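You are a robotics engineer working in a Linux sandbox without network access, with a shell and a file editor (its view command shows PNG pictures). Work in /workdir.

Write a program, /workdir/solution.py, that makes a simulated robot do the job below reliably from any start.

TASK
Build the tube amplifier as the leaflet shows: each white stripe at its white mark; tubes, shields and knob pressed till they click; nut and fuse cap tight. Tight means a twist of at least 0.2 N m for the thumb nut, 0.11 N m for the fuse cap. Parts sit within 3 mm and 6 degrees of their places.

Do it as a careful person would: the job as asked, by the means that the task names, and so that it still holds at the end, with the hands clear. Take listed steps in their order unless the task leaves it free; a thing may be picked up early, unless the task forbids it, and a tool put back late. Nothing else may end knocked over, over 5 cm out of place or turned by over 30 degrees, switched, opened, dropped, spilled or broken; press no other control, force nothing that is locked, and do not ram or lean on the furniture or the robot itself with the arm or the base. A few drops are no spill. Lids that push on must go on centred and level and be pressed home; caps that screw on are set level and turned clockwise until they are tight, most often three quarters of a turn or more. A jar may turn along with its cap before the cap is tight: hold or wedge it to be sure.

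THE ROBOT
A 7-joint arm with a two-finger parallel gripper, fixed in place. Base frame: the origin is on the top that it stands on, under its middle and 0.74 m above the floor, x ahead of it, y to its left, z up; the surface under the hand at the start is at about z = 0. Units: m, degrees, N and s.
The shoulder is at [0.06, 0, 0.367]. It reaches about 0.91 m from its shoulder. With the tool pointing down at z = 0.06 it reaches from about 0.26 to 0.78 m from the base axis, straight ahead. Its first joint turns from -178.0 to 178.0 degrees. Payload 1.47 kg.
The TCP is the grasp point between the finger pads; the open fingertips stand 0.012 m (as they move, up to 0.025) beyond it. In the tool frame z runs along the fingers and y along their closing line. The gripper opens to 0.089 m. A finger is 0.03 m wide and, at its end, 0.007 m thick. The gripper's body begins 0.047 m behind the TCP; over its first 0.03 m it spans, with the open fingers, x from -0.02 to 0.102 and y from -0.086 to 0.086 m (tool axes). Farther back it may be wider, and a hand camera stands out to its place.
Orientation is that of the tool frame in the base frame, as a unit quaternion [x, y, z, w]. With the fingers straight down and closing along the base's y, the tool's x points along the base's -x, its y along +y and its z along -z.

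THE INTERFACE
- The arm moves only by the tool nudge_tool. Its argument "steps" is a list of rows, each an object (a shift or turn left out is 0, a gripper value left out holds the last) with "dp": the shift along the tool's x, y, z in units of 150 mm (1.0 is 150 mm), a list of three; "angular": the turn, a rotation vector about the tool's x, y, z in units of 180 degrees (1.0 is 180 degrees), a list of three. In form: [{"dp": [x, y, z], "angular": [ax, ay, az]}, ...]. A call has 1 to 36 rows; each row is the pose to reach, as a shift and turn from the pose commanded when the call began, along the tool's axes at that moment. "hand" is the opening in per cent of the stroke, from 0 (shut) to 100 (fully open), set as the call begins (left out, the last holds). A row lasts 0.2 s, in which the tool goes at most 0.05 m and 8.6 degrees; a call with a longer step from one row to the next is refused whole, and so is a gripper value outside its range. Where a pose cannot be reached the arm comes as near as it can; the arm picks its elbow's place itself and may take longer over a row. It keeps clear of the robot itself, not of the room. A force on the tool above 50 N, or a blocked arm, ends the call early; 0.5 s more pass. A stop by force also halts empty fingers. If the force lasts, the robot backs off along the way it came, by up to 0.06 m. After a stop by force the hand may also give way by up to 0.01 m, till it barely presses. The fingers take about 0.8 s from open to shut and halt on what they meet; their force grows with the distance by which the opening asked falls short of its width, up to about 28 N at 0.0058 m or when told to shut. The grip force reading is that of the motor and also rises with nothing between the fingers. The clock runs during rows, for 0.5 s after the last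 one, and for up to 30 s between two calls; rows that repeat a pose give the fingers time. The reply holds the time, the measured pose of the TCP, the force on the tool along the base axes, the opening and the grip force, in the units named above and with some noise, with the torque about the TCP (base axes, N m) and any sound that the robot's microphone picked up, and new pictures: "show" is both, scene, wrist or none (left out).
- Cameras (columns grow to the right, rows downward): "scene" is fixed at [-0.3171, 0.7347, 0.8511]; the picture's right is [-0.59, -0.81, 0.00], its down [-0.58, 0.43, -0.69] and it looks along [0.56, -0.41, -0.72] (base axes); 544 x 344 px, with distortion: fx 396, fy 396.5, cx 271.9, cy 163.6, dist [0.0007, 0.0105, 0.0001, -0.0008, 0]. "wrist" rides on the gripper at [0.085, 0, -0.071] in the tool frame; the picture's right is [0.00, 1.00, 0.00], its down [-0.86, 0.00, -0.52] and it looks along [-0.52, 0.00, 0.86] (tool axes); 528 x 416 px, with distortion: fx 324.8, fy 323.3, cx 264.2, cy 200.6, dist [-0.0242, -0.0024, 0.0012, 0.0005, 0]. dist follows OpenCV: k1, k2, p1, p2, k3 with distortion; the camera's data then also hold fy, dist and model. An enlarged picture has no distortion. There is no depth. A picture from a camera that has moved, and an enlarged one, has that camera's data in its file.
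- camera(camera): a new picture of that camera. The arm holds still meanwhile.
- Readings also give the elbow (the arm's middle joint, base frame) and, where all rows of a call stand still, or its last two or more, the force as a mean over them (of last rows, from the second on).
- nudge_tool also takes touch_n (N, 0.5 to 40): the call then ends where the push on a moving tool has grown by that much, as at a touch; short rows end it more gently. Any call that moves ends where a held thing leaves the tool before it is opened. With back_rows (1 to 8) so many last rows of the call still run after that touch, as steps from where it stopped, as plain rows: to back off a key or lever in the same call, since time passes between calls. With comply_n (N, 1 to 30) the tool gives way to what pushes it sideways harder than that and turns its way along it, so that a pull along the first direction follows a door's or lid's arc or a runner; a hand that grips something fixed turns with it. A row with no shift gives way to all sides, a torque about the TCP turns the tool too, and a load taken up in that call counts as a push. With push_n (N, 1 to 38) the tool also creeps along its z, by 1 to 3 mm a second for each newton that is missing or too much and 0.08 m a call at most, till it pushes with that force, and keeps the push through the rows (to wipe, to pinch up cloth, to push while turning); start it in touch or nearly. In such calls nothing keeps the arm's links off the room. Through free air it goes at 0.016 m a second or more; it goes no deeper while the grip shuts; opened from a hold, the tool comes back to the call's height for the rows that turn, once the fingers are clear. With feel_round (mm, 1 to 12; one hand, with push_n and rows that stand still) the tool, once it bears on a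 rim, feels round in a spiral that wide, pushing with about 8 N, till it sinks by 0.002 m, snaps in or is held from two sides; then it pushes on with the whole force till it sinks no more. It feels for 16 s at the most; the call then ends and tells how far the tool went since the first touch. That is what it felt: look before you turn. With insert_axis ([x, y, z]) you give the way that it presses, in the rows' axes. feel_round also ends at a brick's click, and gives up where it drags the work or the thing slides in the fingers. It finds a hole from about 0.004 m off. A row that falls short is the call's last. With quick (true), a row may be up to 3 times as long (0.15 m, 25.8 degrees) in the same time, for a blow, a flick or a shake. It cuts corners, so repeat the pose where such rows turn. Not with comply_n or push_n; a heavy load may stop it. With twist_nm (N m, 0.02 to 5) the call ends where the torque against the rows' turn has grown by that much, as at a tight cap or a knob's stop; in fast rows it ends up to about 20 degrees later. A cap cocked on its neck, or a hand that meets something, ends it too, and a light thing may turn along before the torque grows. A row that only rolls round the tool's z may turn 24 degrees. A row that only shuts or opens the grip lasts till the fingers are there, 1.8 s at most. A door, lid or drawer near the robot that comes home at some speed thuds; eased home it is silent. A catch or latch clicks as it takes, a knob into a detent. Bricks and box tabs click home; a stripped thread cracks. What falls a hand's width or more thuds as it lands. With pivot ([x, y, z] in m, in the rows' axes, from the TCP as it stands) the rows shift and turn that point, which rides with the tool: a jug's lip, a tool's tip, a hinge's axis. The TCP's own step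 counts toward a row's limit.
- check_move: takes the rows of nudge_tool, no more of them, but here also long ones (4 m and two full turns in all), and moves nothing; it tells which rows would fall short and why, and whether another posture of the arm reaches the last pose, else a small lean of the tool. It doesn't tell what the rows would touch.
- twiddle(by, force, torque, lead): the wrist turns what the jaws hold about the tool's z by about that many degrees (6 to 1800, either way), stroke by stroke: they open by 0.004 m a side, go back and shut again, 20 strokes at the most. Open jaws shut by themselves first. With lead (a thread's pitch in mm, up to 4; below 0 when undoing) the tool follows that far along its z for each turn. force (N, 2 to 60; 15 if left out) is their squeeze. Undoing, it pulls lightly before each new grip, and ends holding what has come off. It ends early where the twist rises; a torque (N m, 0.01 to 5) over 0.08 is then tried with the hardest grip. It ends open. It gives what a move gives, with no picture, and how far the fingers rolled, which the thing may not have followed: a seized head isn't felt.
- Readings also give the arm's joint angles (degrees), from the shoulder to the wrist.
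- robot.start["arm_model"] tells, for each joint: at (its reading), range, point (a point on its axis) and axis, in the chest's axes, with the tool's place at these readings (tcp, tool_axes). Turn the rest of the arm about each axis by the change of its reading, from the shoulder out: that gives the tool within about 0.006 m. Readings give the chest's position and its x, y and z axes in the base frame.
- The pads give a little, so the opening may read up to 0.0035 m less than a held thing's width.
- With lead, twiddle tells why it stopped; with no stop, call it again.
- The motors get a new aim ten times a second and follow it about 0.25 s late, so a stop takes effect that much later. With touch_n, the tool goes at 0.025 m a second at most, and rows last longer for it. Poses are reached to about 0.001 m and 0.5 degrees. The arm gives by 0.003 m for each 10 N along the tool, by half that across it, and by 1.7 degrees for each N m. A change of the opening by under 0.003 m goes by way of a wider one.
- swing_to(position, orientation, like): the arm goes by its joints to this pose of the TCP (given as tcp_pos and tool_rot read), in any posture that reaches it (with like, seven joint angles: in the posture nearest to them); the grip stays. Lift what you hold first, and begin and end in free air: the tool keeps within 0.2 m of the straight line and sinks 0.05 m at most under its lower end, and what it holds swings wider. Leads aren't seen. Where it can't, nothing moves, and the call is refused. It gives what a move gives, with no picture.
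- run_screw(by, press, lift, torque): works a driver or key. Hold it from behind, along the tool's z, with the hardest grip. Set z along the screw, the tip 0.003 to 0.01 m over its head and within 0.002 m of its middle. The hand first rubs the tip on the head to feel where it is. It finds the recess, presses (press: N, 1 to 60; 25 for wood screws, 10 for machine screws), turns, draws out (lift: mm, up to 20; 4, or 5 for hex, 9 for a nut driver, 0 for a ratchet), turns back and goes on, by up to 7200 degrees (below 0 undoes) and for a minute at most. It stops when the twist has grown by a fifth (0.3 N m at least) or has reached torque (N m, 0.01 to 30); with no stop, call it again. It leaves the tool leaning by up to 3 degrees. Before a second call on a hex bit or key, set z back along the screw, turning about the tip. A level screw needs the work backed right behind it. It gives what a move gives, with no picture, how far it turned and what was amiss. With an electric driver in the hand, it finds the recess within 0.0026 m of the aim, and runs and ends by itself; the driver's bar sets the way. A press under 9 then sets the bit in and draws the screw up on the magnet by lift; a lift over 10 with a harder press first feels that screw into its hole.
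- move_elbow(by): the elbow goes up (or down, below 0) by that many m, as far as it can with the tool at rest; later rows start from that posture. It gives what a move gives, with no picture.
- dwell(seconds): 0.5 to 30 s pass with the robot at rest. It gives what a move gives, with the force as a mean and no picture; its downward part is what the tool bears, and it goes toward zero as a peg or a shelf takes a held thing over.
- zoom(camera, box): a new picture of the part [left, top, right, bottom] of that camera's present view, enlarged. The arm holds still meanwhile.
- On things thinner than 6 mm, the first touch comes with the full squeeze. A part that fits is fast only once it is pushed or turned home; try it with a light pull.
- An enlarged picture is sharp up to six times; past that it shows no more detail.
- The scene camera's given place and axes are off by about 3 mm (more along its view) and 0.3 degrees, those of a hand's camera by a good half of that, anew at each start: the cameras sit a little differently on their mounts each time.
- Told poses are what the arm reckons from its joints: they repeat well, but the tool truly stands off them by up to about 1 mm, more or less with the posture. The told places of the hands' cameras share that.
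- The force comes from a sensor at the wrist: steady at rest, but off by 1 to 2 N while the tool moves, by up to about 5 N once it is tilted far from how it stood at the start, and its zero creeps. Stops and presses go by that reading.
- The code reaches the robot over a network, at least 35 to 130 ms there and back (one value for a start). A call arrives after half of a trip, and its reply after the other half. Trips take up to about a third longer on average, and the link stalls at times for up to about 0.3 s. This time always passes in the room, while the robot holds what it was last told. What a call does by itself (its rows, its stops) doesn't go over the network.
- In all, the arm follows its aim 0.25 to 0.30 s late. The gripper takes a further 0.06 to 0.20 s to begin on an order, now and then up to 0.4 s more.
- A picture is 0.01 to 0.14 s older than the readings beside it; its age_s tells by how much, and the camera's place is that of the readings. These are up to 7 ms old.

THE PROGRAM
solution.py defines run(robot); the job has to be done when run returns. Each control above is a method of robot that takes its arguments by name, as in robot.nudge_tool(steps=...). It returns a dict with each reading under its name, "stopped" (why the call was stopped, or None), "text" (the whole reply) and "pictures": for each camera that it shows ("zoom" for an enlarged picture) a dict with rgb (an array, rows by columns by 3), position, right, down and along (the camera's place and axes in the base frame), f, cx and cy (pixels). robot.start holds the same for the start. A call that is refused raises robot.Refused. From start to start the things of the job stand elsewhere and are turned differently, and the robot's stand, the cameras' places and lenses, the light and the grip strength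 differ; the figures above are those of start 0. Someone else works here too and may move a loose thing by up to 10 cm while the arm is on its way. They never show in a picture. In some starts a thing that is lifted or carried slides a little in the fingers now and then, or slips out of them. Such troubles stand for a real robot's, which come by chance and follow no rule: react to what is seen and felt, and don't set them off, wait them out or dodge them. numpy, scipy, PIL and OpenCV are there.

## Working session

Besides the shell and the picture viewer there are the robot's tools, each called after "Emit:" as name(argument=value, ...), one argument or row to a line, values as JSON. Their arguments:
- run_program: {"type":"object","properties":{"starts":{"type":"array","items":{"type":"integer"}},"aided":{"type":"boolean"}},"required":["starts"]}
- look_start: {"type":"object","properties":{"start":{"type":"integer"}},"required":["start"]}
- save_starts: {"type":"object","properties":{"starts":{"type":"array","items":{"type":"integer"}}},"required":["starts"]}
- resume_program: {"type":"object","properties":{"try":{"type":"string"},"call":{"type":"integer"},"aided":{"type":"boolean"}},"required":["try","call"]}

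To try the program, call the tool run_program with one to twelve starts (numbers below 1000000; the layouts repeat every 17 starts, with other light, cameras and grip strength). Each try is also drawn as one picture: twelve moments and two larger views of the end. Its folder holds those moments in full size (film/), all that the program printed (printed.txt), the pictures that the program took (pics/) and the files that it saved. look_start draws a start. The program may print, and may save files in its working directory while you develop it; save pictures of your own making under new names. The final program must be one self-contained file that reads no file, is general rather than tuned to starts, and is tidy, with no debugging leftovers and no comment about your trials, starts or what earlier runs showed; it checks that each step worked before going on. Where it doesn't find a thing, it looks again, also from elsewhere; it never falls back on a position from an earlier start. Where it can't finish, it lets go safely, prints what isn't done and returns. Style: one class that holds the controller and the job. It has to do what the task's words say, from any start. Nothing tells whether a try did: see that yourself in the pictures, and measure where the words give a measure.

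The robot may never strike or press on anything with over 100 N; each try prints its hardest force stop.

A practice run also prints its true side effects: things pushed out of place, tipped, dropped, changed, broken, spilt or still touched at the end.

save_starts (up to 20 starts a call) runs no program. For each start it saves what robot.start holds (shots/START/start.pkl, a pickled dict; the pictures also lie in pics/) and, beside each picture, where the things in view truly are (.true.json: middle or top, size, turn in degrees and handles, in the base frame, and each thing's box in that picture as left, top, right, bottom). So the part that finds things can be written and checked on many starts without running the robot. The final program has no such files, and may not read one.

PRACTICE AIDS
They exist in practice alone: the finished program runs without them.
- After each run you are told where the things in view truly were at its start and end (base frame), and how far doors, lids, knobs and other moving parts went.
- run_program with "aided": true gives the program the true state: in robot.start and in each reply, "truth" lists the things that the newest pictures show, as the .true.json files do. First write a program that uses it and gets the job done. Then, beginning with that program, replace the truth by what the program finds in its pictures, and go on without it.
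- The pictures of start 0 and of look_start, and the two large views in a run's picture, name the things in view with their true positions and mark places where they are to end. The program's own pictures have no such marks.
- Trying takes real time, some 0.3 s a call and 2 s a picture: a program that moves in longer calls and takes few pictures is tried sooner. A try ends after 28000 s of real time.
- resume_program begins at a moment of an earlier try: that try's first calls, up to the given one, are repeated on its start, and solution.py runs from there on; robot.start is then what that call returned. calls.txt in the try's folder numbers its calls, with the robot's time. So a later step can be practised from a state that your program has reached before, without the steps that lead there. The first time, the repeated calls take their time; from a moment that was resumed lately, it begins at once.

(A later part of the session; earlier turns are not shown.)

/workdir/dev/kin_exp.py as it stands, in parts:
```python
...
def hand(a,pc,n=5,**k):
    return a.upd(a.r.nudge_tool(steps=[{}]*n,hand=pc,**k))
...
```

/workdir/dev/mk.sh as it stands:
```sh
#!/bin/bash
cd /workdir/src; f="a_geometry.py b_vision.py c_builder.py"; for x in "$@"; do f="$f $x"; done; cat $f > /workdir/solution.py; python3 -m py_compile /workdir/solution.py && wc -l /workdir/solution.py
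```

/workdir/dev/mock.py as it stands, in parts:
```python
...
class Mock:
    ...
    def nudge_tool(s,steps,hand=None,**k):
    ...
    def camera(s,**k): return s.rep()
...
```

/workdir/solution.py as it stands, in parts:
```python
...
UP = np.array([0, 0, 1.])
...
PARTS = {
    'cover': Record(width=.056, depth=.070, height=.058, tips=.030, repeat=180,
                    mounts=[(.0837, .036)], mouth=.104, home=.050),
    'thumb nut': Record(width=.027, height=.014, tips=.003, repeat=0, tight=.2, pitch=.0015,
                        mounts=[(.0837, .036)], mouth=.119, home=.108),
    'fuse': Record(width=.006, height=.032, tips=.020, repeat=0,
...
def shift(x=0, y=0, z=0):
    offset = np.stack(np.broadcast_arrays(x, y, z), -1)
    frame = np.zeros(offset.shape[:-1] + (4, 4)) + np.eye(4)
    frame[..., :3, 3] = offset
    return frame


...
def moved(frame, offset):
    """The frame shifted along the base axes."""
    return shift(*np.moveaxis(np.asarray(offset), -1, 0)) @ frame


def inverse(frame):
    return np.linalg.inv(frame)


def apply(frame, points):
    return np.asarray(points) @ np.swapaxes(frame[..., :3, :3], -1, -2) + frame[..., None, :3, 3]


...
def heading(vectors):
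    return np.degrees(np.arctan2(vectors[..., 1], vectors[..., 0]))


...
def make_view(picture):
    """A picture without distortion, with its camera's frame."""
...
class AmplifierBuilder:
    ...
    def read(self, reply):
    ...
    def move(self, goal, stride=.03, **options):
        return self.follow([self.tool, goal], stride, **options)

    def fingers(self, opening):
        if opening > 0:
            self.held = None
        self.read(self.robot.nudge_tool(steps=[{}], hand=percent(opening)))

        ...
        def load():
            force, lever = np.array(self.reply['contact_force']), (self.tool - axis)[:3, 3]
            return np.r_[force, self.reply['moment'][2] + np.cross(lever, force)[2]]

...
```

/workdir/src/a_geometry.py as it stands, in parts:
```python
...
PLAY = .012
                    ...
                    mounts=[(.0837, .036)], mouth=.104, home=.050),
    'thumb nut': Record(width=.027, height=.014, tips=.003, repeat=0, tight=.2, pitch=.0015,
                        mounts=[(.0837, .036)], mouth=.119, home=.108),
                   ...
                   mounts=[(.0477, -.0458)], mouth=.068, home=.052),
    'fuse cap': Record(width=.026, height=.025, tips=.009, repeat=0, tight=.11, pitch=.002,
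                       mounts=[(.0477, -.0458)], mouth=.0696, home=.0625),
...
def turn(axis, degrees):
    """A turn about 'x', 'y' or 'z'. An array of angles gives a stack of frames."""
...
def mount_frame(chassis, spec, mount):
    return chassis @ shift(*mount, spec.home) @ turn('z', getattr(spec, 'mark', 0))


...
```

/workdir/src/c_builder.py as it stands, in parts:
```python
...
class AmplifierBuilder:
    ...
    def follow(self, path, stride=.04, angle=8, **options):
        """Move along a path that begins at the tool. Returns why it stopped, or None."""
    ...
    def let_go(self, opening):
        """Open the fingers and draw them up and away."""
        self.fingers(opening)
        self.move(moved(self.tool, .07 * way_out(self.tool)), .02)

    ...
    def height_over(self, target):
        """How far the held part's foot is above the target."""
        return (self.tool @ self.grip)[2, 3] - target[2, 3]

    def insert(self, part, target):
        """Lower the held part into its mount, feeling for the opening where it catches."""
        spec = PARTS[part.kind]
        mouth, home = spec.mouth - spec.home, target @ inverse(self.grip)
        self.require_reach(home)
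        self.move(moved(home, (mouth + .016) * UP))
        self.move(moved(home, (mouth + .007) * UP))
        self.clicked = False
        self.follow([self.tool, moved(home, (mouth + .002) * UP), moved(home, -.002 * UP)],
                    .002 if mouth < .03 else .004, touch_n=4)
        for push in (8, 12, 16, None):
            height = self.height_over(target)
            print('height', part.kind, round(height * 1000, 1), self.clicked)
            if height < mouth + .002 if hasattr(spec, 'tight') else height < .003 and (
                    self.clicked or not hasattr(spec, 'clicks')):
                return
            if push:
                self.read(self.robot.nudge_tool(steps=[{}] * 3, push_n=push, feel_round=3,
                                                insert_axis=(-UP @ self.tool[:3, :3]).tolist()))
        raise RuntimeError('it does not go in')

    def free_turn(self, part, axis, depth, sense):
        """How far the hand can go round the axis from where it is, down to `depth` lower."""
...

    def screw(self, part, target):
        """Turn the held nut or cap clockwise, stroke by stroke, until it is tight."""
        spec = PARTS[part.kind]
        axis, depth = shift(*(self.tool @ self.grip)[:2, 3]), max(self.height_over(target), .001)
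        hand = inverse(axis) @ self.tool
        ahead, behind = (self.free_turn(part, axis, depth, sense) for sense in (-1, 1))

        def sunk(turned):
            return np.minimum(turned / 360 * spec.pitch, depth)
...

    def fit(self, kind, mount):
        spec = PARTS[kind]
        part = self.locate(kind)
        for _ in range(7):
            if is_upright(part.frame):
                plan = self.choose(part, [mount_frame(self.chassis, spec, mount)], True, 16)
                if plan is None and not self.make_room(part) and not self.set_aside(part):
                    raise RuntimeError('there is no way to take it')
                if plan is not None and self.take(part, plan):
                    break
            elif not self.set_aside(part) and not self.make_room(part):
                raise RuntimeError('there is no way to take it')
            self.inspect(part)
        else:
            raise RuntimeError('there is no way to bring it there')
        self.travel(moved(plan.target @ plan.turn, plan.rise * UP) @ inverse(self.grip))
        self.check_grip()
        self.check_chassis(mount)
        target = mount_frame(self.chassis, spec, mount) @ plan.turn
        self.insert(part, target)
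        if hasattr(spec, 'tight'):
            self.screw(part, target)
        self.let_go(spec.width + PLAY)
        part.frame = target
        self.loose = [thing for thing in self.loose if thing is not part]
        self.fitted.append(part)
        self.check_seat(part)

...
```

```bash
cd /workdir/runs; for s in 37 39 43 47 32; do echo == $s; n=$(grep -n -m1 "height thumb" 016_start$s/log.txt | cut -d: -f1); sed -n "$((n-2)),$((n+9))p" 016_start$s/log.txt | cut -c1-150; done
```

```text
== 37
87 fit/insert 1  t128 p 216.8 -186.3 157.2 F 0.0 -0.1 -0.3 Mz 0.0 o27.6 q -39 -20 -11 167 -8 40 -1 
88 fit/insert 11 {'touch_n': 4} t129 p 216.9 -187.0 149.9 F 0.2 -0.4 0.3 Mz -0.01 o27.6 q -39 -18 -12 167 -8 38 -2 ["stopped in row 6: the force on th
height thumb nut 11.2 False
89 free_turn/can_follow/ask check ['every row is in reach']
90 free_turn/can_follow/ask check ['every row is in reach']
91 fit/screw 8 {'quick': True, 'twist_nm': 0.24} t132 p 213.5 -185.8 148.8 F 0.9 -0.4 0.1 Mz 0.0 o27.6 q -54 -25 0 176 16 28 89 
92 fit/screw/fingers 1 {'hand': 39.33} t133 p 213.6 -185.8 148.8 F 0.2 -0.2 0.0 Mz 0.0 o34.7 q -54 -25 0 176 16 28 89 
stroke 0 -115 turned 115 left 10.7 [ 0.7 -0.2  0.1] twist 0.001
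93 fit/screw 11 {'quick': True} t136 p 216.6 -184.1 149.0 F 0.3 -0.3 0.1 Mz -0.02 o34.7 q -29 -25 -23 174 -33 32 -75 
94 fit/screw/fingers 1 {'hand': 0.0} t137 p 217.1 -184.4 149.3 F 2.2 -1.4 0.9 Mz 0.01 o27.6 q -29 -25 -22 174 -33 32 -75 
95 fit/screw 15 {'quick': True, 'twist_nm': 0.24} t141 p 216.0 -184.5 147.6 F 11.0 4.5 0.0 Mz 0.02 o27.3 q -51 -24 -2 176 15 28 89 
96 fit/screw/fingers 1 {'hand': 39.33} t143 p 215.9 -184.5 147.5 F 0.1 -0.1 0.1 Mz 0.01 o35.3 q -51 -24 -2 176 15 28 89 
== 39
80 fit/insert 1  t120 p 309.4 -186.3 158.3 F 0.3 -0.6 -0.8 Mz -0.05 o28.0 q -26 3 -1 145 -20 54 -26 
81 fit/insert 11 {'touch_n': 4} t122 p 311.3 -185.0 148.9 F 0.7 -0.4 -0.2 Mz -0.04 o27.6 q -26 4 -1 145 -20 52 -25 ["stopped in row 8: the force on th
height thumb nut 9.0 False
82 free_turn/can_follow/ask check ['every row is in reach']
83 free_turn/can_follow/ask check ['every row is in reach']
84 fit/screw 13 {'quick': True, 'twist_nm': 0.24} t126 p 301.1 -187.0 147.5 F 2.3 1.6 -0.7 Mz 0.02 o27.6 q -31 -12 -10 168 66 18 69 
85 fit/screw/fingers 1 {'hand': 39.33} t127 p 300.8 -187.4 147.5 F 0.7 0.0 0.1 Mz 0.01 o34.8 q -31 -12 -10 168 66 18 69 
stroke 0 -185 turned 185 left 8.2 [ 1.6  1.6 -0.8] twist 0.002
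86 fit/screw 14 {'quick': True} t130 p 306.0 -180.4 148.3 F 0.6 -0.2 0.2 Mz -0.03 o34.8 q -31 -12 -5 168 -72 19 -67 
87 fit/screw/fingers 1 {'hand': 0.0} t132 p 306.1 -181.6 148.3 F -0.3 -2.4 0.6 Mz -0.01 o27.6 q -31 -12 -5 168 -72 19 -67 
88 fit/screw 19 {'quick': True, 'twist_nm': 0.24} t136 p 302.7 -186.4 147.4 F 2.5 2.3 2.1 Mz 0.01 o27.6 q -30 -12 -10 168 67 18 68 
89 fit/screw/fingers 1 {'hand': 39.33} t137 p 301.7 -187.2 146.2 F 0.4 -0.2 -0.1 Mz 0.01 o34.4 q -30 -12 -10 168 67 18 67 
== 43
149 fit/insert 1  t212 p 214.5 -204.2 156.4 F 0.1 0.3 -1.0 Mz 0.0 o26.8 q -51 -16 -1 164 -2 40 -10 
150 fit/insert 11 {'touch_n': 4} t213 p 214.0 -204.8 149.4 F 0.2 0.4 0.9 Mz -0.01 o26.8 q -51 -14 -1 165 -3 38 -10 ["stopped in row 6: the force on th
height thumb nut 11.3 False
151 free_turn/can_follow/ask check ['every row is in reach']
152 free_turn/can_follow/ask check ['every row is in reach']
153 fit/screw 9 {'quick': True, 'twist_nm': 0.24} t216 p 211.8 -203.9 148.8 F 5.3 4.6 3.3 Mz 0.0 o26.8 q -62 -22 8 173 24 27 89 
154 fit/screw/fingers 1 {'hand': 39.33} t218 p 211.7 -204.0 148.8 F 0.2 0.1 0.0 Mz -0.02 o35.2 q -62 -22 8 173 24 28 89 
stroke 0 -125 turned 125 left 10.8 [5.1 4.5 3.3] twist 0.016
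155 fit/screw 12 {'quick': True} t221 p 213.5 -201.7 148.0 F -0.1 0.6 -0.1 Mz -0.01 o35.2 q -40 -22 -13 173 -29 28 -87 
156 fit/screw/fingers 1 {'hand': 0.0} t222 p 214.2 -202.6 148.4 F 2.6 -0.9 0.2 Mz 0.0 o28.0 q -40 -22 -13 173 -29 28 -87 
157 fit/screw 16 {'quick': True, 'twist_nm': 0.24} t226 p 213.1 -202.2 147.5 F 9.1 6.5 3.4 Mz 0.01 o27.2 q -61 -22 7 174 23 27 89 
158 fit/screw/fingers 1 {'hand': 39.33} t227 p 213.1 -202.1 147.4 F 0.2 0.2 0.2 Mz -0.02 o35.2 q -61 -22 7 174 23 27 89 
== 47
113 fit/insert 1  t139 p 254.5 -147.9 155.0 F -0.2 -0.1 -0.7 Mz 0.0 o28.1 q -36 -18 -1 167 -2 39 -8 
114 fit/insert 11 {'touch_n': 4} t141 p 254.0 -147.7 146.8 F 0.3 0.1 0.2 Mz -0.01 o28.1 q -36 -17 -1 168 -2 37 -8 ["stopped in row 6: the force on the
height thumb nut 10.0 False
115 free_turn/can_follow/ask check ['every row is in reach']
116 free_turn/can_follow/ask check ['every row is in reach']
117 fit/screw 6 {'quick': True, 'twist_nm': 0.24} t143 p 252.0 -149.8 147.2 F -0.4 -0.1 3.2 Mz 0.01 o28.1 q -44 -20 3 171 14 33 53 
118 fit/screw/fingers 1 {'hand': 39.33} t144 p 251.3 -149.3 145.0 F 0.0 -0.7 -0.5 Mz 0.0 o34.8 q -44 -20 3 172 15 32 53 
stroke 0 -80 turned 80 left 9.7 [-0.4  0.6  3.7] twist 0.008
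119 fit/screw 8 {'quick': True} t146 p 254.4 -144.7 147.0 F 0.3 -0.5 -0.2 Mz -0.01 o34.8 q -26 -21 -8 172 -19 33 -57 
120 fit/screw/fingers 1 {'hand': 0.0} t147 p 254.4 -144.8 147.1 F 0.4 -0.7 0.1 Mz -0.01 o24.1 q -26 -21 -8 172 -19 33 -57 
121 fit/screw 10 {'quick': True, 'twist_nm': 0.24} t150 p 250.1 -146.7 146.9 F -2.3 5.3 6.4 Mz 0.03 o24.1 q -44 -20 2 172 15 33 52 
122 fit/screw/fingers 1 {'hand': 39.33} t152 p 250.1 -146.6 146.9 F -0.1 -0.2 -0.1 Mz 0.0 o34.8 q -44 -20 2 172 15 33 52 
== 32
79 fit/insert 1  t122 p 382.8 134.0 153.9 F 0.4 0.5 0.4 Mz 0.0 o26.7 q 23 -2 0 153 0 30 -144 
80 fit/insert 11 {'touch_n': 4} t124 p 383.0 134.6 145.1 F 0.0 0.4 1.1 Mz 0.0 o26.7 q 23 -1 0 154 0 27 -144 ["stopped in row 7: the force on the tool 
height thumb nut 9.2 False
81 free_turn/can_follow/ask check ['would fall short: row 22, 23, 24, 25, 26, 27, 28, 29, 30, 31 (row 22: joint 7 at its end (1 is at the shoulder); s
82 free_turn/can_follow/ask check ['would fall short: row 23, 24, 25, 26, 27, 28, 29, 30, 31, 32, 33 (row 23: joint 7 at its end (1 is at the shoulder
83 free_turn/can_follow/ask check ['would fall short: row 23, 24, 25, 26, 27, 28, 29, 30, 31, 32, 33, 34 (row 23: joint 7 at its end (1 is at the shou
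84 free_turn/can_follow/ask check ['would fall short: row 24, 25, 26, 27, 28, 29, 30, 31, 32, 33, 34 (row 24: joint 7 at its end (1 is at the shoulder
85 free_turn/can_follow/ask check ['would fall short: row 24, 25, 26, 27, 28, 29, 30, 31, 32, 33, 34 (row 24: joint 7 at its end (1 is at the shoulder
86 free_turn/can_follow/ask check ['would fall short: row 24, 25, 26, 27, 28, 29, 30, 31, 32, 33 (row 24: joint 7 at its end (1 is at the shoulder); s
87 free_turn/can_follow/ask check ['would fall short: row 24, 25, 26, 27, 28, 29, 30, 31, 32 (row 24: joint 7 at its end (1 is at the shoulder); short
88 free_turn/can_follow/ask check ['would fall short: row 24, 25, 26, 27, 28, 29, 30 (row 24: joint 7 at its end (1 is at the shoulder); short by 0.00
89 free_turn/can_follow/ask check ['would fall short: row 24, 25, 26, 27, 28, 29 (row 24: joint 7 at its end (1 is at the shoulder); short by 0.001 m 
```

```bash
mkdir -p /workdir/dev/x; cd /workdir; cat > dev/res.py <<'E'
"""res.py RUN CALL snippet.py [extra src...]: build solution.py that restores the state of the last picture at or before CALL and runs the snippet's exp(b)."""
import sys,pickle,glob,base64,subprocess,zlib
run=glob.glob('/workdir/runs/%s*'%sys.argv[1])[0]; call=int(sys.argv[2])
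P=[p for p in pickle.load(open(run+'/pics.pkl','rb')) if p['n']<=call][-1]
wrist=[p for p in pickle.load(open(run+'/pics.pkl','rb')) if p['camera']=='wrist' and 'dist' in p['pic']][0]['pic']
blob=base64.b64encode(zlib.compress(pickle.dumps(dict(state=P['state'],held=P['held'],grip=P['grip'],subject=P['subject'],lens=wrist,tool=P['tool'])))).decode()
subprocess.run(['/workdir/dev/mk.sh']+(sys.argv[4:] or ['y_aided.py'])+['z_log.py'])
open('/workdir/solution.py','a').write('''
def restore(b):
    import base64,zlib
    d=pickle.loads(zlib.decompress(base64.b64decode(%r)))
    for k,v in pickle.loads(d['state']).items(): setattr(b,k,v)
    b.lens=make_view({**d['lens'],'rgb':np.zeros((416,528,3))}); b.subject=d['subject']
    if d['held']:
        b.held=[p for p in b.loose if p.kind==d['held']][0]; b.grip=d['grip']
'''%blob+open(sys.argv[3]).read()+'''
def _build(b):
    restore(b); exp(b)
globals().get('Dev',AmplifierBuilder).build=_build
''')
print(P['n'],P['who'],P['held'])
E
cat > dev/x/s1.py <<'E'
def show(b,*names):
    b.robot.camera(camera='wrist')
    for t in b.robot.truth:
        if any(n in t['name'] for n in names): print('  T',t['name'],t['centre'],t['yaw'],t['tilt'])
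def say(b): print('  >',[l for l in b.reply['text'].split('\n') if not l.startswith(('time_s', 'tcp_pos', 'tool_rot', 'contact_force', 'opening', 'finger_force', 'joint', 'elbow', 'chest', 'stops so', 'truth', 'pic'))])
def exp(b):
    part=b.held; spec=PARTS[part.kind]
    show(b,'nut','chassis')
    down=(-UP@b.tool[:3,:3])
    b.read(b.robot.nudge_tool(steps=[{}]*3,push_n=6,feel_round=3,insert_axis=down.tolist())); say(b)
    show(b,'nut','chassis')
    axis=shift(*(b.tool@b.grip)[:2,3]); hand=inverse(axis)@b.tool
    pivot=apply(inverse(hand),[[0,0,hand[2,3]]])[0]
    def roll(by,step=8,**o):
        n=int(abs(by)/step)+1; up=UP@b.tool[:3,:3]
        rows=[{'angular':(up*a/180).tolist()} for a in np.linspace(0,by,n+1)[1:]]
        try: b.read(b.robot.nudge_tool(steps=rows,pivot=pivot.tolist(),**o)); say(b)
        except b.robot.Refused as e: print('REFUSED',e)
        d=b.tool@inverse(hand); print('  axis',np.round(d[:3,3]*1000,1),'ang',round(heading(d[:3,0]),1),'lean',np.round(np.degrees(d[:2,2]),1))
    def pull():
        b.move(moved(b.tool,.0025*UP)); b.move(moved(b.tool,-.0025*UP))
    pull()
    roll(-88,comply_n=3,twist_nm=.28)
    pull()
    for o in [dict(comply_n=3,twist_nm=.28),dict(comply_n=2,twist_nm=.28),dict(comply_n=3,twist_nm=.28,push_n=2,insert_axis=down.tolist()),dict(comply_n=5,twist_nm=.28),dict(twist_nm=.28)]:
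        b.fingers(spec.width+.008)
        roll(150,20,quick=True)
        b.fingers(0)
        roll(-75,**o); roll(-75,**o)
        show(b,'nut','chassis')
E
python3 dev/res.py 016_start38 86 dev/x/s1.py
```

```text
1107 /workdir/solution.py
82 fit/check_chassis thumb nut
```

Emit:
resume_program(
  try="016_start38",
  call=86,
  aided=true,
)

```text
start 38: the program ran to its end; ended at 177 s after 38 calls; force stops 0; side effects: amp nut is still touched; picture: runs/017_start38/film.png
truly, at the start (base frame, m): amplifier chassis middle [0.255, 0.085, 0.06], turned -97.0 degrees; tall vacuum tube middle [0.34, 0.37, 0.056], turned -74.0 degrees; tall vacuum tube middle [0.271, 0.299, 0.056], turned -109.0 degrees; short vacuum tube middle [0.341, 0.3, 0.042], turned -64.0 degrees; short vacuum tube middle [0.212, 0.524, 0.037], turned -96.0 degrees; tube shield middle [0.169, 0.334, 0.039], turned 80.0 degrees; tube shield middle [0.245, 0.457, 0.039], turned -4.0 degrees; thumb nut middle [0.258, -0.109, 0.007], turned -155.0 degrees; fuse cap middle [0.313, -0.107, 0.013], turned 124.0 degrees; amplifier knob middle [0.447, -0.181, 0.009], turned 53.0 degrees; tube holder middle [0.306, 0.335, 0.009], turned -89.0 degrees
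truly, at the end (base frame, m): amplifier chassis middle [0.255, 0.085, 0.06], turned -97.0 degrees; transformer cover middle [0.281, 0.0, 0.079], turned 83.0 degrees; tall vacuum tube middle [0.34, 0.37, 0.056], turned -74.0 degrees; tall vacuum tube middle [0.271, 0.299, 0.056], turned -109.0 degrees; short vacuum tube middle [0.341, 0.3, 0.042], turned -64.0 degrees; short vacuum tube middle [0.212, 0.524, 0.037], turned -96.0 degrees; tube shield middle [0.169, 0.334, 0.039], turned 80.0 degrees; tube shield middle [0.245, 0.457, 0.039], turned -4.0 degrees; thumb nut middle [0.281, -0.001, 0.119], turned 135.0 degrees; fuse cap middle [0.313, -0.107, 0.013], turned 124.0 degrees; amplifier knob middle [0.447, -0.181, 0.009], turned 53.0 degrees; fuse block middle [0.313, -0.179, 0.007], turned -76.0 degrees; leaflet middle [0.516, 0.184, 0.133], turned -92.0 degrees; tube holder middle [0.306, 0.335, 0.009], turned -89.0 degrees
cpu 0.81487364 calls 38 pics 7 robot time 176.7
```

```bash
cd /workdir; cut -c1-420 runs/017_start38/log.txt | sed 's/\["stopped.*//; s/\[.stopped in.*o[0-9]//; s/.pivot.: \[[^]]*\],\?//'
```

```text
1 _build/exp/show camera
  T amplifier chassis [0.255, 0.085, 0.06] -97.0 0
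  T thumb nut [0.281, -0.002, 0.125] -116.0 0
2 _run_module_as_main/_build/exp 3 {'push_n': 6, 'feel_round': 3} t120 p 283.4 -0.3 144.9 F 0.3 0.1 0.8 Mz -0.05 o27.5 q 2 -14 0 164 -4 45 -8 ['the tool went since the first touch: [-0.0005, 0.0009, -0.0038]', 'stopped in row 3: it sank and bears again, or is held from two sides; the commanded pose is now the measured one']
  > ['mean force: [-1.41, 1.18, 5.18]', 'moment: [0.13, -0.02, -0.05]', 'the tool went since the first touch: [-0.0005, 0.0009, -0.0038]', 'stopped in row 3: it sank and bears again, or is held from two sides; the commanded pose is now the measured one']
3 _build/exp/show camera
  T amplifier chassis [0.255, 0.085, 0.06] -97.0 0
  T thumb nut [0.281, -0.001, 0.121] -112.0 0
4 _build/exp/pull 1  t121 p 283.1 -0.5 147.8 F -0.2 -0.2 -0.1 Mz -0.02 o27.5 q 2 -14 0 164 -4 46 -8 
5 _build/exp/pull 1  t122 p 283.7 -0.1 145.2 F 0.0 -0.1 -0.3 Mz -0.01 o27.5 q 2 -14 0 164 -4 45 -8 
6 _build/exp/roll 12 { 'comply_n': 3, 'twist_nm': 0.28} t125 p 281.5 -2.8 145.1 F 2.0 -1.2 -1.0 Mz -0.03 o27.2 q -8 -22 -3 173 23 38 45 
  > ['moment: [-0.04, -0.04, -0.03]']
  axis [281.3   0.4   0.2] ang -88.0 lean [-0.1  0. ]
7 _build/exp/pull 1  t126 p 281.5 -2.7 145.1 F 6.1 -3.6 -11.5 Mz -0.05 o27.2 q -8 -22 -3 173 22 38 45 
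8 _build/exp/pull 1  t126 p 281.6 -2.7 145.2 F 3.4 -2.6 -4.1 Mz -0.02 o27.2 q -8 -21 -3 172 22 38 45 
9 _build/exp/fingers 1 {'hand': 39.33} t128 p 281.6 -2.7 145.1 F -0.5 -0.2 0.2 Mz -0.02 o34.4 q -8 -21 -3 172 22 38 45 
10 _build/exp/roll 8 { 'quick': True} t130 p 281.8 3.6 144.7 F -0.1 0.0 0.1 Mz -0.01 o34.4 q 9 -21 2 172 -22 38 -46 
  > ['moment: [0.0, -0.02, -0.01]']
  axis [281.7   0.2  -0.2] ang 62.4 lean [-0.5  0.2]
11 _build/exp/fingers 1 {'hand': 0.0} t132 p 282.2 3.5 144.9 F 1.6 -0.4 -0.1 Mz -0.01 o27.2 q 9 -21 2 172 -22 38 -46 
12 _build/exp/roll 10 { 'comply_n': 3, 'twist_nm': 0.28} t134 p 285.2 -0.6 144.9 F 1.4 -3.9 0.1 Mz 0.01 o27.2 q 0 -13 0 164 0 45 0 
  > ['moment: [0.04, -0.06, 0.01]']
  axis [282.7  -1.2  -0. ] ang -12.9 lean [-0.3  0.4]
13 _build/exp/roll 10 { 'comply_n': 3, 'twist_nm': 0.28} t137 p 282.1 -4.2 144.8 F 1.2 -1.1 0.2 Mz 0.0 o27.2 q -8 -21 -2 172 22 38 46 
  > ['moment: [0.04, -0.1, 0.0]']
  axis [280.2  -2.9  -0.1] ang -87.7 lean [0.6 0.7]
14 _build/exp/show camera
  T amplifier chassis [0.255, 0.085, 0.06] -97.0 0
  T thumb nut [0.281, -0.001, 0.12] 15.0 0
15 _build/exp/fingers 1 {'hand': 39.33} t138 p 282.3 -4.2 145.7 F -0.2 -0.4 0.1 Mz -0.02 o34.4 q -9 -21 -2 172 21 38 46 
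16 _build/exp/roll 8 { 'quick': True} t140 p 283.1 2.5 144.7 F 0.2 -0.2 0.7 Mz -0.02 o34.4 q 9 -21 2 172 -22 38 -47 
  > ['moment: [0.06, 0.01, -0.02]']
  axis [283.    0.9  -0.2] ang 62.4 lean [-0.5 -0.6]
17 _build/exp/fingers 1 {'hand': 0.0} t141 p 281.9 2.2 144.5 F -1.2 3.1 0.3 Mz -0.03 o26.9 q 9 -21 1 172 -22 38 -47 
18 _build/exp/roll 10 { 'comply_n': 2, 'twist_nm': 0.28} t144 p 283.8 -0.9 144.4 F 0.7 -0.1 0.1 Mz -0.01 o26.9 q 0 -14 -1 165 0 44 -1 
  > ['moment: [0.01, -0.06, -0.01]']
  axis [283.4  -0.4  -0.5] ang -12.9 lean [-1.1 -0. ]
19 _build/exp/roll 10 { 'comply_n': 2, 'twist_nm': 0.28} t146 p 281.7 -3.3 144.1 F 0.6 -0.9 0.1 Mz -0.01 o26.9 q -8 -22 -2 173 22 37 46 
  > ['moment: [-0.02, 0.0, -0.01]']
  axis [282.1  -2.8  -0.8] ang -88.0 lean [-0.3  1.1]
20 _build/exp/show camera
  T amplifier chassis [0.255, 0.085, 0.06] -97.0 0
  T thumb nut [0.281, -0.001, 0.12] -134.0 0
21 _build/exp/fingers 1 {'hand': 39.33} t148 p 281.7 -3.2 145.3 F -0.1 -0.4 0.4 Mz -0.01 o34.4 q -8 -22 -2 173 22 37 46 
22 _build/exp/roll 8 { 'quick': True} t150 p 282.4 2.9 145.3 F -0.4 -0.4 0.3 Mz -0.01 o34.4 q 9 -21 1 172 -21 38 -48 
  > ['moment: [0.06, -0.07, -0.01]']
  axis [281.5   2.5   0.4] ang 62.2 lean [-0.1 -1. ]
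23 _build/exp/fingers 1 {'hand': 0.0} t151 p 282.3 2.9 145.3 F -0.9 0.0 0.6 Mz 0.01 o26.9 q 9 -21 1 172 -21 38 -48 
24 _build/exp/roll 10 { 'comply_n': 3, 'twist_nm': 0.28, 'push_n': 2} t154 p 284.8 -1.1 144.8 F -2.0 -0.6 3.7 Mz 0.0 o26.9 q 0 -14 -1 165 0 44 -2 
  > ['moment: [0.02, -0.04, 0.0]']
  axis [284.    0.   -0.1] ang -12.9 lean [-1.  -0.3]
25 _build/exp/roll 10 { 'comply_n': 3, 'twist_nm': 0.28, 'push_n': 2} t156 p 281.5 -4.0 144.7 F 0.5 -2.4 3.2 Mz 0.02 o27.2 q -8 -23 -2 174 22 36 46 
  > ['moment: [-0.03, 0.02, 0.02]']
  axis [283.5  -3.7  -0.2] ang -88.2 lean [-1.   1.1]
26 _build/exp/show camera
  T amplifier chassis [0.255, 0.085, 0.06] -97.0 0
  T thumb nut [0.281, -0.001, 0.12] 75.0 0
27 _build/exp/fingers 1 {'hand': 39.33} t158 p 281.4 -3.2 144.3 F -0.3 -0.3 0.3 Mz -0.01 o34.4 q -8 -22 -2 174 23 36 45 
28 _build/exp/roll 8 { 'quick': True} t160 p 281.9 2.9 143.5 F -0.4 -0.4 0.4 Mz 0.0 o34.4 q 9 -20 1 172 -21 38 -48 
  > ['moment: [0.07, -0.06, 0.0]']
  axis [278.5   2.8  -1.4] ang 62.3 lean [ 0.8 -1.1]
29 _build/exp/fingers 1 {'hand': 0.0} t162 p 282.5 3.0 143.9 F 0.2 -0.5 0.3 Mz 0.03 o27.2 q 9 -20 1 172 -21 38 -48 
30 _build/exp/roll 10 { 'comply_n': 5, 'twist_nm': 0.28} t164 p 284.7 -0.8 143.8 F 1.8 -3.8 0.1 Mz 0.01 o27.2 q 0 -14 -1 165 1 44 -2 
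  > ['moment: [0.01, -0.03, 0.01]']
  axis [284.5   1.7  -1.1] ang -13.1 lean [-1.2 -0.8]
31 _build/exp/roll 10 { 'comply_n': 5, 'twist_nm': 0.28} t167 p 281.5 -4.2 143.6 F 0.3 -7.7 0.2 Mz 0.02 o27.2 q -8 -22 -2 174 23 36 45 
  > ['moment: [-0.15, -0.06, 0.02]']
  axis [283.9  -3.8  -1.3] ang -88.3 lean [-1.1  1.1]
32 _build/exp/show camera
  T amplifier chassis [0.255, 0.085, 0.06] -97.0 0
  T thumb nut [0.281, -0.001, 0.119] -75.0 0
33 _build/exp/fingers 1 {'hand': 39.33} t168 p 281.5 -4.1 143.5 F -0.4 -0.3 0.1 Mz -0.02 o34.4 q -8 -22 -2 174 23 36 46 
34 _build/exp/roll 8 { 'quick': True} t170 p 282.5 3.2 143.9 F 0.0 -0.4 0.1 Mz -0.02 o34.4 q 9 -21 0 172 -20 38 -50 
  > ['moment: [0.07, -0.01, -0.02]']
  axis [280.1   5.1  -1. ] ang 62.6 lean [ 0.5 -1.9]
35 _build/exp/fingers 1 {'hand': 0.0} t172 p 282.6 3.2 143.9 F 0.5 -0.6 0.2 Mz 0.02 o27.2 q 9 -21 0 172 -20 38 -49 
36 _build/exp/roll 10 { 'twist_nm': 0.28} t174 p 284.9 -1.0 143.8 F 1.4 -3.7 0.6 Mz 0.01 o27.2 q 0 -14 -1 166 1 43 -2 
  > ['moment: [0.01, -0.03, 0.01]']
  axis [286.8   1.6  -1.1] ang -13.0 lean [-2.  -0.8]
37 _build/exp/roll 10 { 'twist_nm': 0.28} t177 p 281.7 -4.3 143.8 F 2.3 -2.9 0.4 Mz 0.01 o27.2 q -8 -23 -1 174 22 36 46 
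  > ['moment: [-0.06, -0.13, 0.01]']
  axis [283.9  -5.6  -1.1] ang -88.3 lean [-1.   1.8]
38 _build/exp/show camera
  T amplifier chassis [0.255, 0.085, 0.06] -97.0 0
  T thumb nut [0.281, -0.001, 0.119] 135.0 0
```

```bash
cd /workdir; python3 - <<'E'
import re
s=open('src/c_builder.py').read()
a=s.index("    def screw(self"); b=s.index("    def fit(self")
s=s[:a]+'''    def roll(self, pivot, degrees, **options):
        """Turn the hand about the upright line through a point that rides with the tool."""
        angles = np.linspace(0, degrees, int(abs(degrees) / 8.4) + 2)[1:]
        steps = [{'angular': (UP @ self.tool[:3, :3] * angle / 180).tolist()} for angle in angles]
        self.read(self.robot.nudge_tool(steps=steps, pivot=pivot.tolist(), **options))
        return self.reply['stopped']

    def resists_a_pull(self):
        before = self.reply['contact_force'][2]
        self.move(moved(self.tool, .002 * UP))
        pull = before - self.reply['contact_force'][2]
        self.move(moved(self.tool, -.001 * UP))
        return pull > 3

    def screw(self, part, target):
        """Turn the held nut or cap clockwise, stroke by stroke, until it is tight."""
        spec = PARTS[part.kind]
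        axis, depth = shift(*(self.tool @ self.grip)[:2, 3]), max(self.height_over(target), .001)
        hand = inverse(axis) @ self.tool
        pivot = apply(inverse(hand), [hand[2, 3] * UP])[0]
        ahead, behind = (self.free_turn(part, axis, depth, sense) for sense in (-1, 1))
        start, turned, share = 0., 0., np.linspace(0, 1, 60)
        while turned < 360 * (depth / spec.pitch + 3):
            stroke = min(start - ahead, 290)
            stopped = self.roll(pivot, -stroke, comply_n=2, twist_nm=1.2 * spec.tight + .03)
            now = heading((self.tool @ inverse(hand))[:3, 0])
            stroke = (start - now + 10) % 360 - 10
            if stopped:
                for i in range(5):
                    self.roll(pivot, -1.5)
                    print('twist', self.reply['moment'], self.reply['contact_force'], heading((self.tool @ inverse(hand))[:3, 0]) - now)
                return
            if not turned and not self.resists_a_pull():
                raise RuntimeError('it does not catch the thread')
            turned += stroke
            centre = apply(self.tool, [pivot])[0]
            axis = moved(axis, .3 * (centre - axis[:3, 3]) * [1, 1, 0])
            print('stroke', round(start), round(stroke), 'turned', round(turned), 'axis', axis[:2, 3] * 1000, centre * 1000)
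            self.fingers(spec.width + .008)
            angles = start - stroke + share * (behind - start + stroke)
            lower = shift(z=-min(turned / 360 * spec.pitch, depth))
            self.follow([self.tool, *(axis @ lower @ turn('z', angles[1:]) @ hand)],
                        angle=20, quick=True)
            start = behind
            self.fingers(0)
            if abs(self.reply['opening'] - spec.width) > .004:
                raise RuntimeError('it has come off its thread')
        raise RuntimeError('it does not get tight')

'''+s[b:]
s=s.replace('''            if height < mouth + .002 if hasattr(spec, 'tight') else height < .003 and (
                    self.clicked or not hasattr(spec, 'clicks')):
                return
''','''            if height < getattr(spec, 'thread', 0) + .0025 and (
                    self.clicked or not hasattr(spec, 'clicks')):
                return
''')
open('src/c_builder.py','w').write(s)
s=open('src/a_geometry.py').read()
s=s.replace("tight=.2, pitch=.0015,","tight=.2, pitch=.001, thread=.006,").replace("tight=.11, pitch=.002,","tight=.11, pitch=.002, thread=.003,")
open('src/a_geometry.py','w').write(s)
E
cat > dev/x/s2.py <<'E'
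def show(b,*names):
    b.robot.camera(camera='wrist')
    for t in b.robot.truth:
        if any(n in t['name'] for n in names): print('  T',t['name'],t['centre'],t['yaw'],t['tilt'])
def exp(b):
    part=b.held; spec=PARTS[part.kind]
    b.read(b.robot.nudge_tool(steps=[{}]*3,push_n=6,feel_round=3,insert_axis=(-UP@b.tool[:3,:3]).tolist()))
    target=mount_frame(b.chassis,spec,spec.mounts[0])
    b.screw(part,target)
    show(b,'nut','chassis')
    b.let_go(spec.width+PLAY)
    part.frame=target; b.loose=[t for t in b.loose if t is not part]; b.fitted.append(part)
    for k in ('fuse','fuse cap'): b.fit(k,PARTS[k].mounts[0])
    show(b,'cap','chassis')
E
python3 dev/res.py 016_start38 86 dev/x/s2.py; grep "height fuse" runs/016*/log.txt | cut -c1-80
```

```text
1115 /workdir/solution.py
82 fit/check_chassis thumb nut
runs/016_start32/log.txt:height fuse 16.1 False
runs/016_start32/log.txt:height fuse -2.5 False
runs/016_start32/log.txt:height fuse cap 3.6 False
runs/016_start37/log.txt:height fuse 16.7 False
runs/016_start37/log.txt:height fuse -2.6 False
runs/016_start37/log.txt:height fuse cap 5.9 False
runs/016_start38/log.txt:height fuse 17.0 False
runs/016_start38/log.txt:height fuse -2.5 False
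runs/016_start38/log.txt:height fuse cap 6.8 False
runs/016_start39/log.txt:height fuse 16.2 False
runs/016_start39/log.txt:height fuse -2.3 False
runs/016_start39/log.txt:height fuse cap 6.0 False
runs/016_start43/log.txt:height fuse 16.5 False
runs/016_start43/log.txt:height fuse -2.2 False
runs/016_start47/log.txt:height fuse 16.9 False
runs/016_start47/log.txt:height fuse -1.9 False
runs/016_start47/log.txt:height fuse cap 6.7 False
```

Emit:
resume_program(
  try="016_start38",
  call=86,
  aided=true,
)

```text
start 38: the program crashed; ended at 321 s after 122 calls; force stops 0; side effects: amp fuse cap is still touched; picture: runs/018_start38/film.png
truly, at the start (base frame, m): amplifier chassis middle [0.255, 0.085, 0.06], turned -97.0 degrees; tall vacuum tube middle [0.34, 0.37, 0.056], turned -74.0 degrees; tall vacuum tube middle [0.271, 0.299, 0.056], turned -109.0 degrees; short vacuum tube middle [0.341, 0.3, 0.042], turned -64.0 degrees; short vacuum tube middle [0.212, 0.524, 0.037], turned -96.0 degrees; tube shield middle [0.169, 0.334, 0.039], turned 80.0 degrees; tube shield middle [0.245, 0.457, 0.039], turned -4.0 degrees; thumb nut middle [0.258, -0.109, 0.007], turned -155.0 degrees; fuse cap middle [0.313, -0.107, 0.013], turned 124.0 degrees; amplifier knob middle [0.447, -0.181, 0.009], turned 53.0 degrees; tube holder middle [0.306, 0.335, 0.009], turned -89.0 degrees
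truly, at the end (base frame, m): amplifier chassis middle [0.255, 0.085, 0.06], turned -97.0 degrees; transformer cover middle [0.28, 0.0, 0.079], turned 83.0 degrees; tall vacuum tube middle [0.34, 0.37, 0.056], turned -74.0 degrees; tall vacuum tube middle [0.271, 0.299, 0.056], turned -109.0 degrees; short vacuum tube middle [0.341, 0.3, 0.042], turned -64.0 degrees; short vacuum tube middle [0.212, 0.524, 0.037], turned -96.0 degrees; tube shield middle [0.169, 0.334, 0.039], turned 80.0 degrees; tube shield middle [0.245, 0.457, 0.039], turned -4.0 degrees; thumb nut middle [0.28, -0.001, 0.115], turned -136.0 degrees; fuse cap middle [0.203, 0.045, 0.081], turned -158.0 degrees; amplifier knob middle [0.447, -0.181, 0.009], turned 53.0 degrees; fuse block middle [0.313, -0.179, 0.007], turned -76.0 degrees; tube holder middle [0.306, 0.335, 0.009], turned -89.0 degrees; leaflet middle [0.516, 0.184, 0.133], turned -92.0 degrees
stroke 0 90 turned 90 axis [280.6245  -0.2557] [280.8994   0.5995 144.6011]
stroke 60 150 turned 240 axis [280.7545  -0.4228] [281.0577  -0.8125 144.6024]
stroke 60 150 turned 390 axis [280.8481  -0.5689] [281.0666  -0.9099 143.9026]
stroke 60 150 turned 540 axis [280.9199  -0.5794] [281.0876  -0.6038 143.1037]
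stroke 60 150 turned 690 axis [281.0564  -0.7078] [281.3747  -1.0075 142.099 ]
stroke 60 150 turned 840 axis [281.0899  -0.7383] [281.168   -0.8095 141.2102]
stroke 60 150 turned 990 axis [281.1452  -0.8792] [281.2743  -1.2078 141.8752]
stroke 60 150 turned 1140 axis [281.1271  -0.6168] [281.0849  -0.0048 141.8305]
stroke 60 150 turned 1290 axis [281.1403  -0.7044] [281.171   -0.9088 141.2309]
stroke 60 150 turned 1440 axis [281.1808  -0.6453] [281.2753  -0.5074 141.4936]
stroke 60 150 turned 1590 axis [281.1223  -0.693 ] [280.9859  -0.8044 140.9198]
stroke 60 150 turned 1740 axis [281.1053  -0.6382] [281.0657  -0.5103 140.4225]
cpu 2.866805519 calls 122 pics 10 robot time 321.4
Traceback (most recent call last):
  File "solution.py", line 1112, in run
    with open('log.txt', 'w') as f, contextlib.redirect_stdout(f): b.build()
                                                                   ~~~~~~~^^
  File "solution.py", line 1140, in _build
    restore(b); exp(b)
                ~~~^^^
  File "solution.py", line 1136, in exp
    for k in ('fuse','fuse cap'): b.fit(k,PARTS[k].mounts[0])
                                  ~~~~~^^^^^^^^^^^^^^^^^^^^^^
  File "solution.py", line 921, in fit
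    self.insert(part, target)
    ~~~~~~~~~~~^^^^^^^^^^^^^^
  File "solution.py", line 840, in insert
    raise RuntimeError('it does not go in')
RuntimeError: it does not go in
```

```bash
cd /workdir; grep -n "^stroke" runs/018_start38/log.txt | tail -1 | cut -d: -f1 > /tmp/n; tail -n +$(cat /tmp/n) runs/018_start38/log.txt | sed 's/.pivot.: \[[^]]*\],\?//; s/{.position.*} t/t/' | grep -v " check \| zoom$\|travel\| camera$" | cut -c1-300
```

```text
stroke 60 150 turned 2040 axis [281.1322  -0.6006] [281.2804  -0.6059 139.3022]
59 exp/screw/fingers 1 {'hand': 39.33} t241 p 282.2 -3.8 139.3 F -0.2 -0.4 0.1 Mz -0.02 o34.4 q -8 -19 -3 172 24 36 46 
60 _build/exp/screw 8 {'quick': True} t243 p 281.0 2.8 138.6 F -0.2 -0.4 0.2 Mz -0.01 o34.4 q 8 -19 3 172 -23 36 -42 
61 exp/screw/fingers 1 {'hand': 0.0} t244 p 281.7 2.8 138.9 F 2.1 -1.0 0.6 Mz 0.02 o27.2 q 7 -19 3 172 -23 36 -42 
62 exp/screw/roll 18 { 'comply_n': 2, 'twist_nm': 0.27} t249 p 281.8 -3.5 138.5 F 0.0 -0.6 0.4 Mz 0.02 o27.2 q -8 -19 -3 172 24 36 46 ['stopped in row 18: the torque grew by the amount asked; the commanded pose is now the measured one']
63 exp/screw/roll 1 {} t250 p 281.7 -3.4 138.5 F -0.6 -0.1 0.8 Mz 0.28 o27.2 q -8 -20 -3 173 24 36 46 
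twist [0.04, -0.06, 0.28] [-0.6, -0.1, 0.8] -0.9086031854978529
64 exp/screw/roll 1 {} t250 p 281.6 -3.4 138.5 F -0.5 -0.7 1.2 Mz 0.29 o27.5 q -8 -20 -3 173 25 36 47 
twist [0.05, 0.01, 0.29] [-0.5, -0.7, 1.2] -2.2471106263119935
65 exp/screw/roll 1 {} t251 p 281.5 -3.3 138.5 F 0.0 -0.3 0.7 Mz 0.27 o27.5 q -8 -20 -3 173 25 35 48 
twist [0.06, 0.0, 0.27] [0.0, -0.3, 0.7] -3.584835662805645
66 exp/screw/roll 1 {} t252 p 281.4 -3.1 138.5 F -0.5 0.3 1.4 Mz 0.15 o27.5 q -8 -21 -2 174 26 35 50 
twist [0.05, -0.2, 0.15] [-0.5, 0.3, 1.4] -5.256261081293715
67 exp/screw/roll 1 {} t253 p 281.5 -2.7 138.6 F 0.1 0.0 0.4 Mz 0.18 o27.5 q -8 -21 -2 174 26 35 51 
twist [0.05, -0.11, 0.18] [0.1, 0.0, 0.4] -6.830216648633552
  T amplifier chassis [0.255, 0.085, 0.06] -97.0 0
  T thumb nut [0.281, -0.001, 0.115] -136.0 0
69 exp/let_go/fingers 1 {'hand': 43.82} t254 p 280.5 -3.6 138.6 F -0.1 -0.4 0.4 Mz -0.01 o38.7 q -9 -21 -2 174 26 35 51 
70 _build/exp/let_go 4  t256 p 281.2 -4.2 208.5 F -0.4 -0.5 0.3 Mz -0.03 o38.7 q -14 -38 0 170 18 55 59 
===== fuse [ 0.313 -0.179  0.   ] upright
plan   3.3/25
79 fit/take/grasp 3  t263 p 317.4 -182.2 70.2 F -0.4 -0.1 0.6 Mz -0.04 o18.4 q -34 22 -1 137 1 46 0 
80 fit/take/grasp 5 {'touch_n': 5} t264 p 317.7 -182.3 49.0 F -0.4 -0.1 0.3 Mz -0.03 o18.4 q -34 26 -1 137 1 42 0 
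81 take/grasp/fingers 1 {'hand': 0.0} t266 p 317.6 -182.4 48.9 F -0.5 -0.1 0.3 Mz -0.04 o6.4 q -34 26 -1 137 1 42 -1 
82 exp/fit/take 3  t267 p 317.7 -182.4 68.5 F -0.3 -0.4 0.0 Mz -0.05 o6.1 q -34 22 -1 138 1 45 -1 
83 exp/fit/take 3  t268 p 317.9 -182.1 140.1 F -0.2 -0.2 0.7 Mz -0.04 o6.1 q -34 10 -2 138 1 56 0 
grip [{'name': 'fuse', 'centre': [0.204, 0.043, 0.144], 'size': [0.006, 0.006, 0.032], 'yaw': -26.0, 'tilt': 1, 'foot_top_z': [0.128, 0.16]}] [0.2032 0.043  0.144 ]
90 exp/fit/insert 2  t274 p 210.1 44.1 133.0 F -0.3 -0.4 0.5 Mz -0.04 o6.1 q 15 -16 0 170 1 50 1 
91 exp/fit/insert 1  t274 p 209.0 44.6 123.8 F -0.6 -0.3 0.1 Mz -0.03 o6.1 q 15 -14 0 170 2 48 1 
92 exp/fit/insert 13 {'touch_n': 4} t276 p 209.8 45.1 117.0 F -0.4 0.1 0.5 Mz -0.04 o6.1 q 15 -11 0 170 2 46 0 ["stopped in row 6: the force on the tool changed by as much as was asked; the commanded pose now lies on the row's line, as far along as the tool got"]
height fuse 16.1 False
93 exp/fit/insert 3 {'push_n': 8, 'feel_round': 3} t283 p 208.8 47.1 98.5 F 0.5 -1.8 0.7 Mz -0.01 o6.1 q 15 -6 1 170 2 40 1 ['the tool went since the first touch: [-0.001, 0.0014, -0.0001]', 'stopped in row 3: it sank and bears again, or is held from two sides; the commanded pose is now the measured
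height fuse -2.4 False
94 fit/let_go/fingers 1 {'hand': 20.22} t284 p 208.8 47.1 98.5 F -0.2 -0.3 0.1 Mz -0.04 o17.9 q 15 -6 1 170 2 40 1 
95 exp/fit/let_go 4  t286 p 208.9 47.1 168.7 F 0.1 -0.5 0.2 Mz -0.06 o17.9 q 15 -25 1 169 2 61 2 
seat [([0.203, 0.045, 0.066], -27.0, 0)] [0.2037 0.0432 0.068 ] -97.0
===== fuse cap [ 0.313 -0.107  0.   ] upright
plan   8.5/25
106 fit/take/grasp 3  t295 p 317.8 -109.7 63.8 F -0.9 -0.6 0.4 Mz -0.07 o37.6 q -22 19 -2 145 3 41 0 
107 fit/take/grasp 6 {'touch_n': 5} t296 p 318.7 -108.6 37.4 F -0.2 -0.4 0.4 Mz -0.05 o37.6 q -22 24 -1 144 3 37 0 
108 take/grasp/fingers 1 {'hand': 0.0} t298 p 318.6 -108.7 37.4 F 0.0 -0.5 0.4 Mz -0.05 o25.3 q -22 24 -1 144 3 37 0 
109 exp/fit/take 3  t299 p 318.3 -108.8 57.8 F -0.3 -0.1 0.0 Mz -0.04 o25.3 q -22 20 -2 144 2 40 0 
110 exp/fit/take 3  t300 p 318.3 -108.4 127.7 F -0.2 -0.1 -0.2 Mz -0.04 o25.3 q -21 7 -2 145 2 52 1 
grip [{'name': 'fuse cap', 'centre': [0.203, 0.044, 0.142], 'size': [0.026, 0.026, 0.025], 'yaw': -157.0, 'tilt': 0, 'foot_top_z': [0.13, 0.155]}] [0.2032 0.0433 0.142 ]
117 exp/fit/insert 2  t306 p 208.3 48.3 123.2 F -0.3 -0.5 0.3 Mz -0.02 o25.3 q 27 -15 2 172 -13 47 -14 
118 exp/fit/insert 1  t306 p 206.8 47.9 114.0 F -0.3 -0.4 0.2 Mz -0.02 o25.3 q 26 -13 2 173 -13 44 -13 
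119 exp/fit/insert 9 {'touch_n': 4} t308 p 207.3 47.1 107.5 F -0.4 -0.2 0.4 Mz -0.02 o25.3 q 26 -10 2 172 -14 42 -12 ["stopped in row 6: the force on the tool changed by as much as was asked; the commanded pose now lies on the row's line, as far along as the tool got"]
height fuse cap 7.6 False
120 exp/fit/insert 3 {'push_n': 8, 'feel_round': 3} t312 p 206.8 50.1 106.6 F -1.8 1.3 0.0 Mz -0.02 o25.3 q 26 -9 3 172 -14 42 -11 ['the tool went since the first touch: [-0.0007, 0.0029, -0.0009]', 'stopped in row 3: it sank and bears again, or is held from two sides; the commanded pose is now the 
height fuse cap 6.7 False
121 exp/fit/insert 3 {'push_n': 12, 'feel_round': 3} t317 p 206.8 50.0 106.5 F -1.1 0.5 0.6 Mz -0.01 o25.3 q 26 -9 3 172 -14 42 -11 ['the tool went since the first touch: [0.0, -0.0001, -0.0001]', 'stopped in row 3: it sank and bears again, or is held from two sides; the commanded pose is now the me
height fuse cap 6.6 False
122 exp/fit/insert 3 {'push_n': 16, 'feel_round': 3} t321 p 206.9 50.2 106.3 F -0.4 -0.2 1.4 Mz -0.01 o25.3 q 26 -9 3 171 -14 42 -11 ['the tool went since the first touch: [0.0, 0.0001, -0.0002]', 'stopped in row 3: it sank and bears again, or is held from two sides; the commanded pose is now the me
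height fuse cap 6.5 False
```

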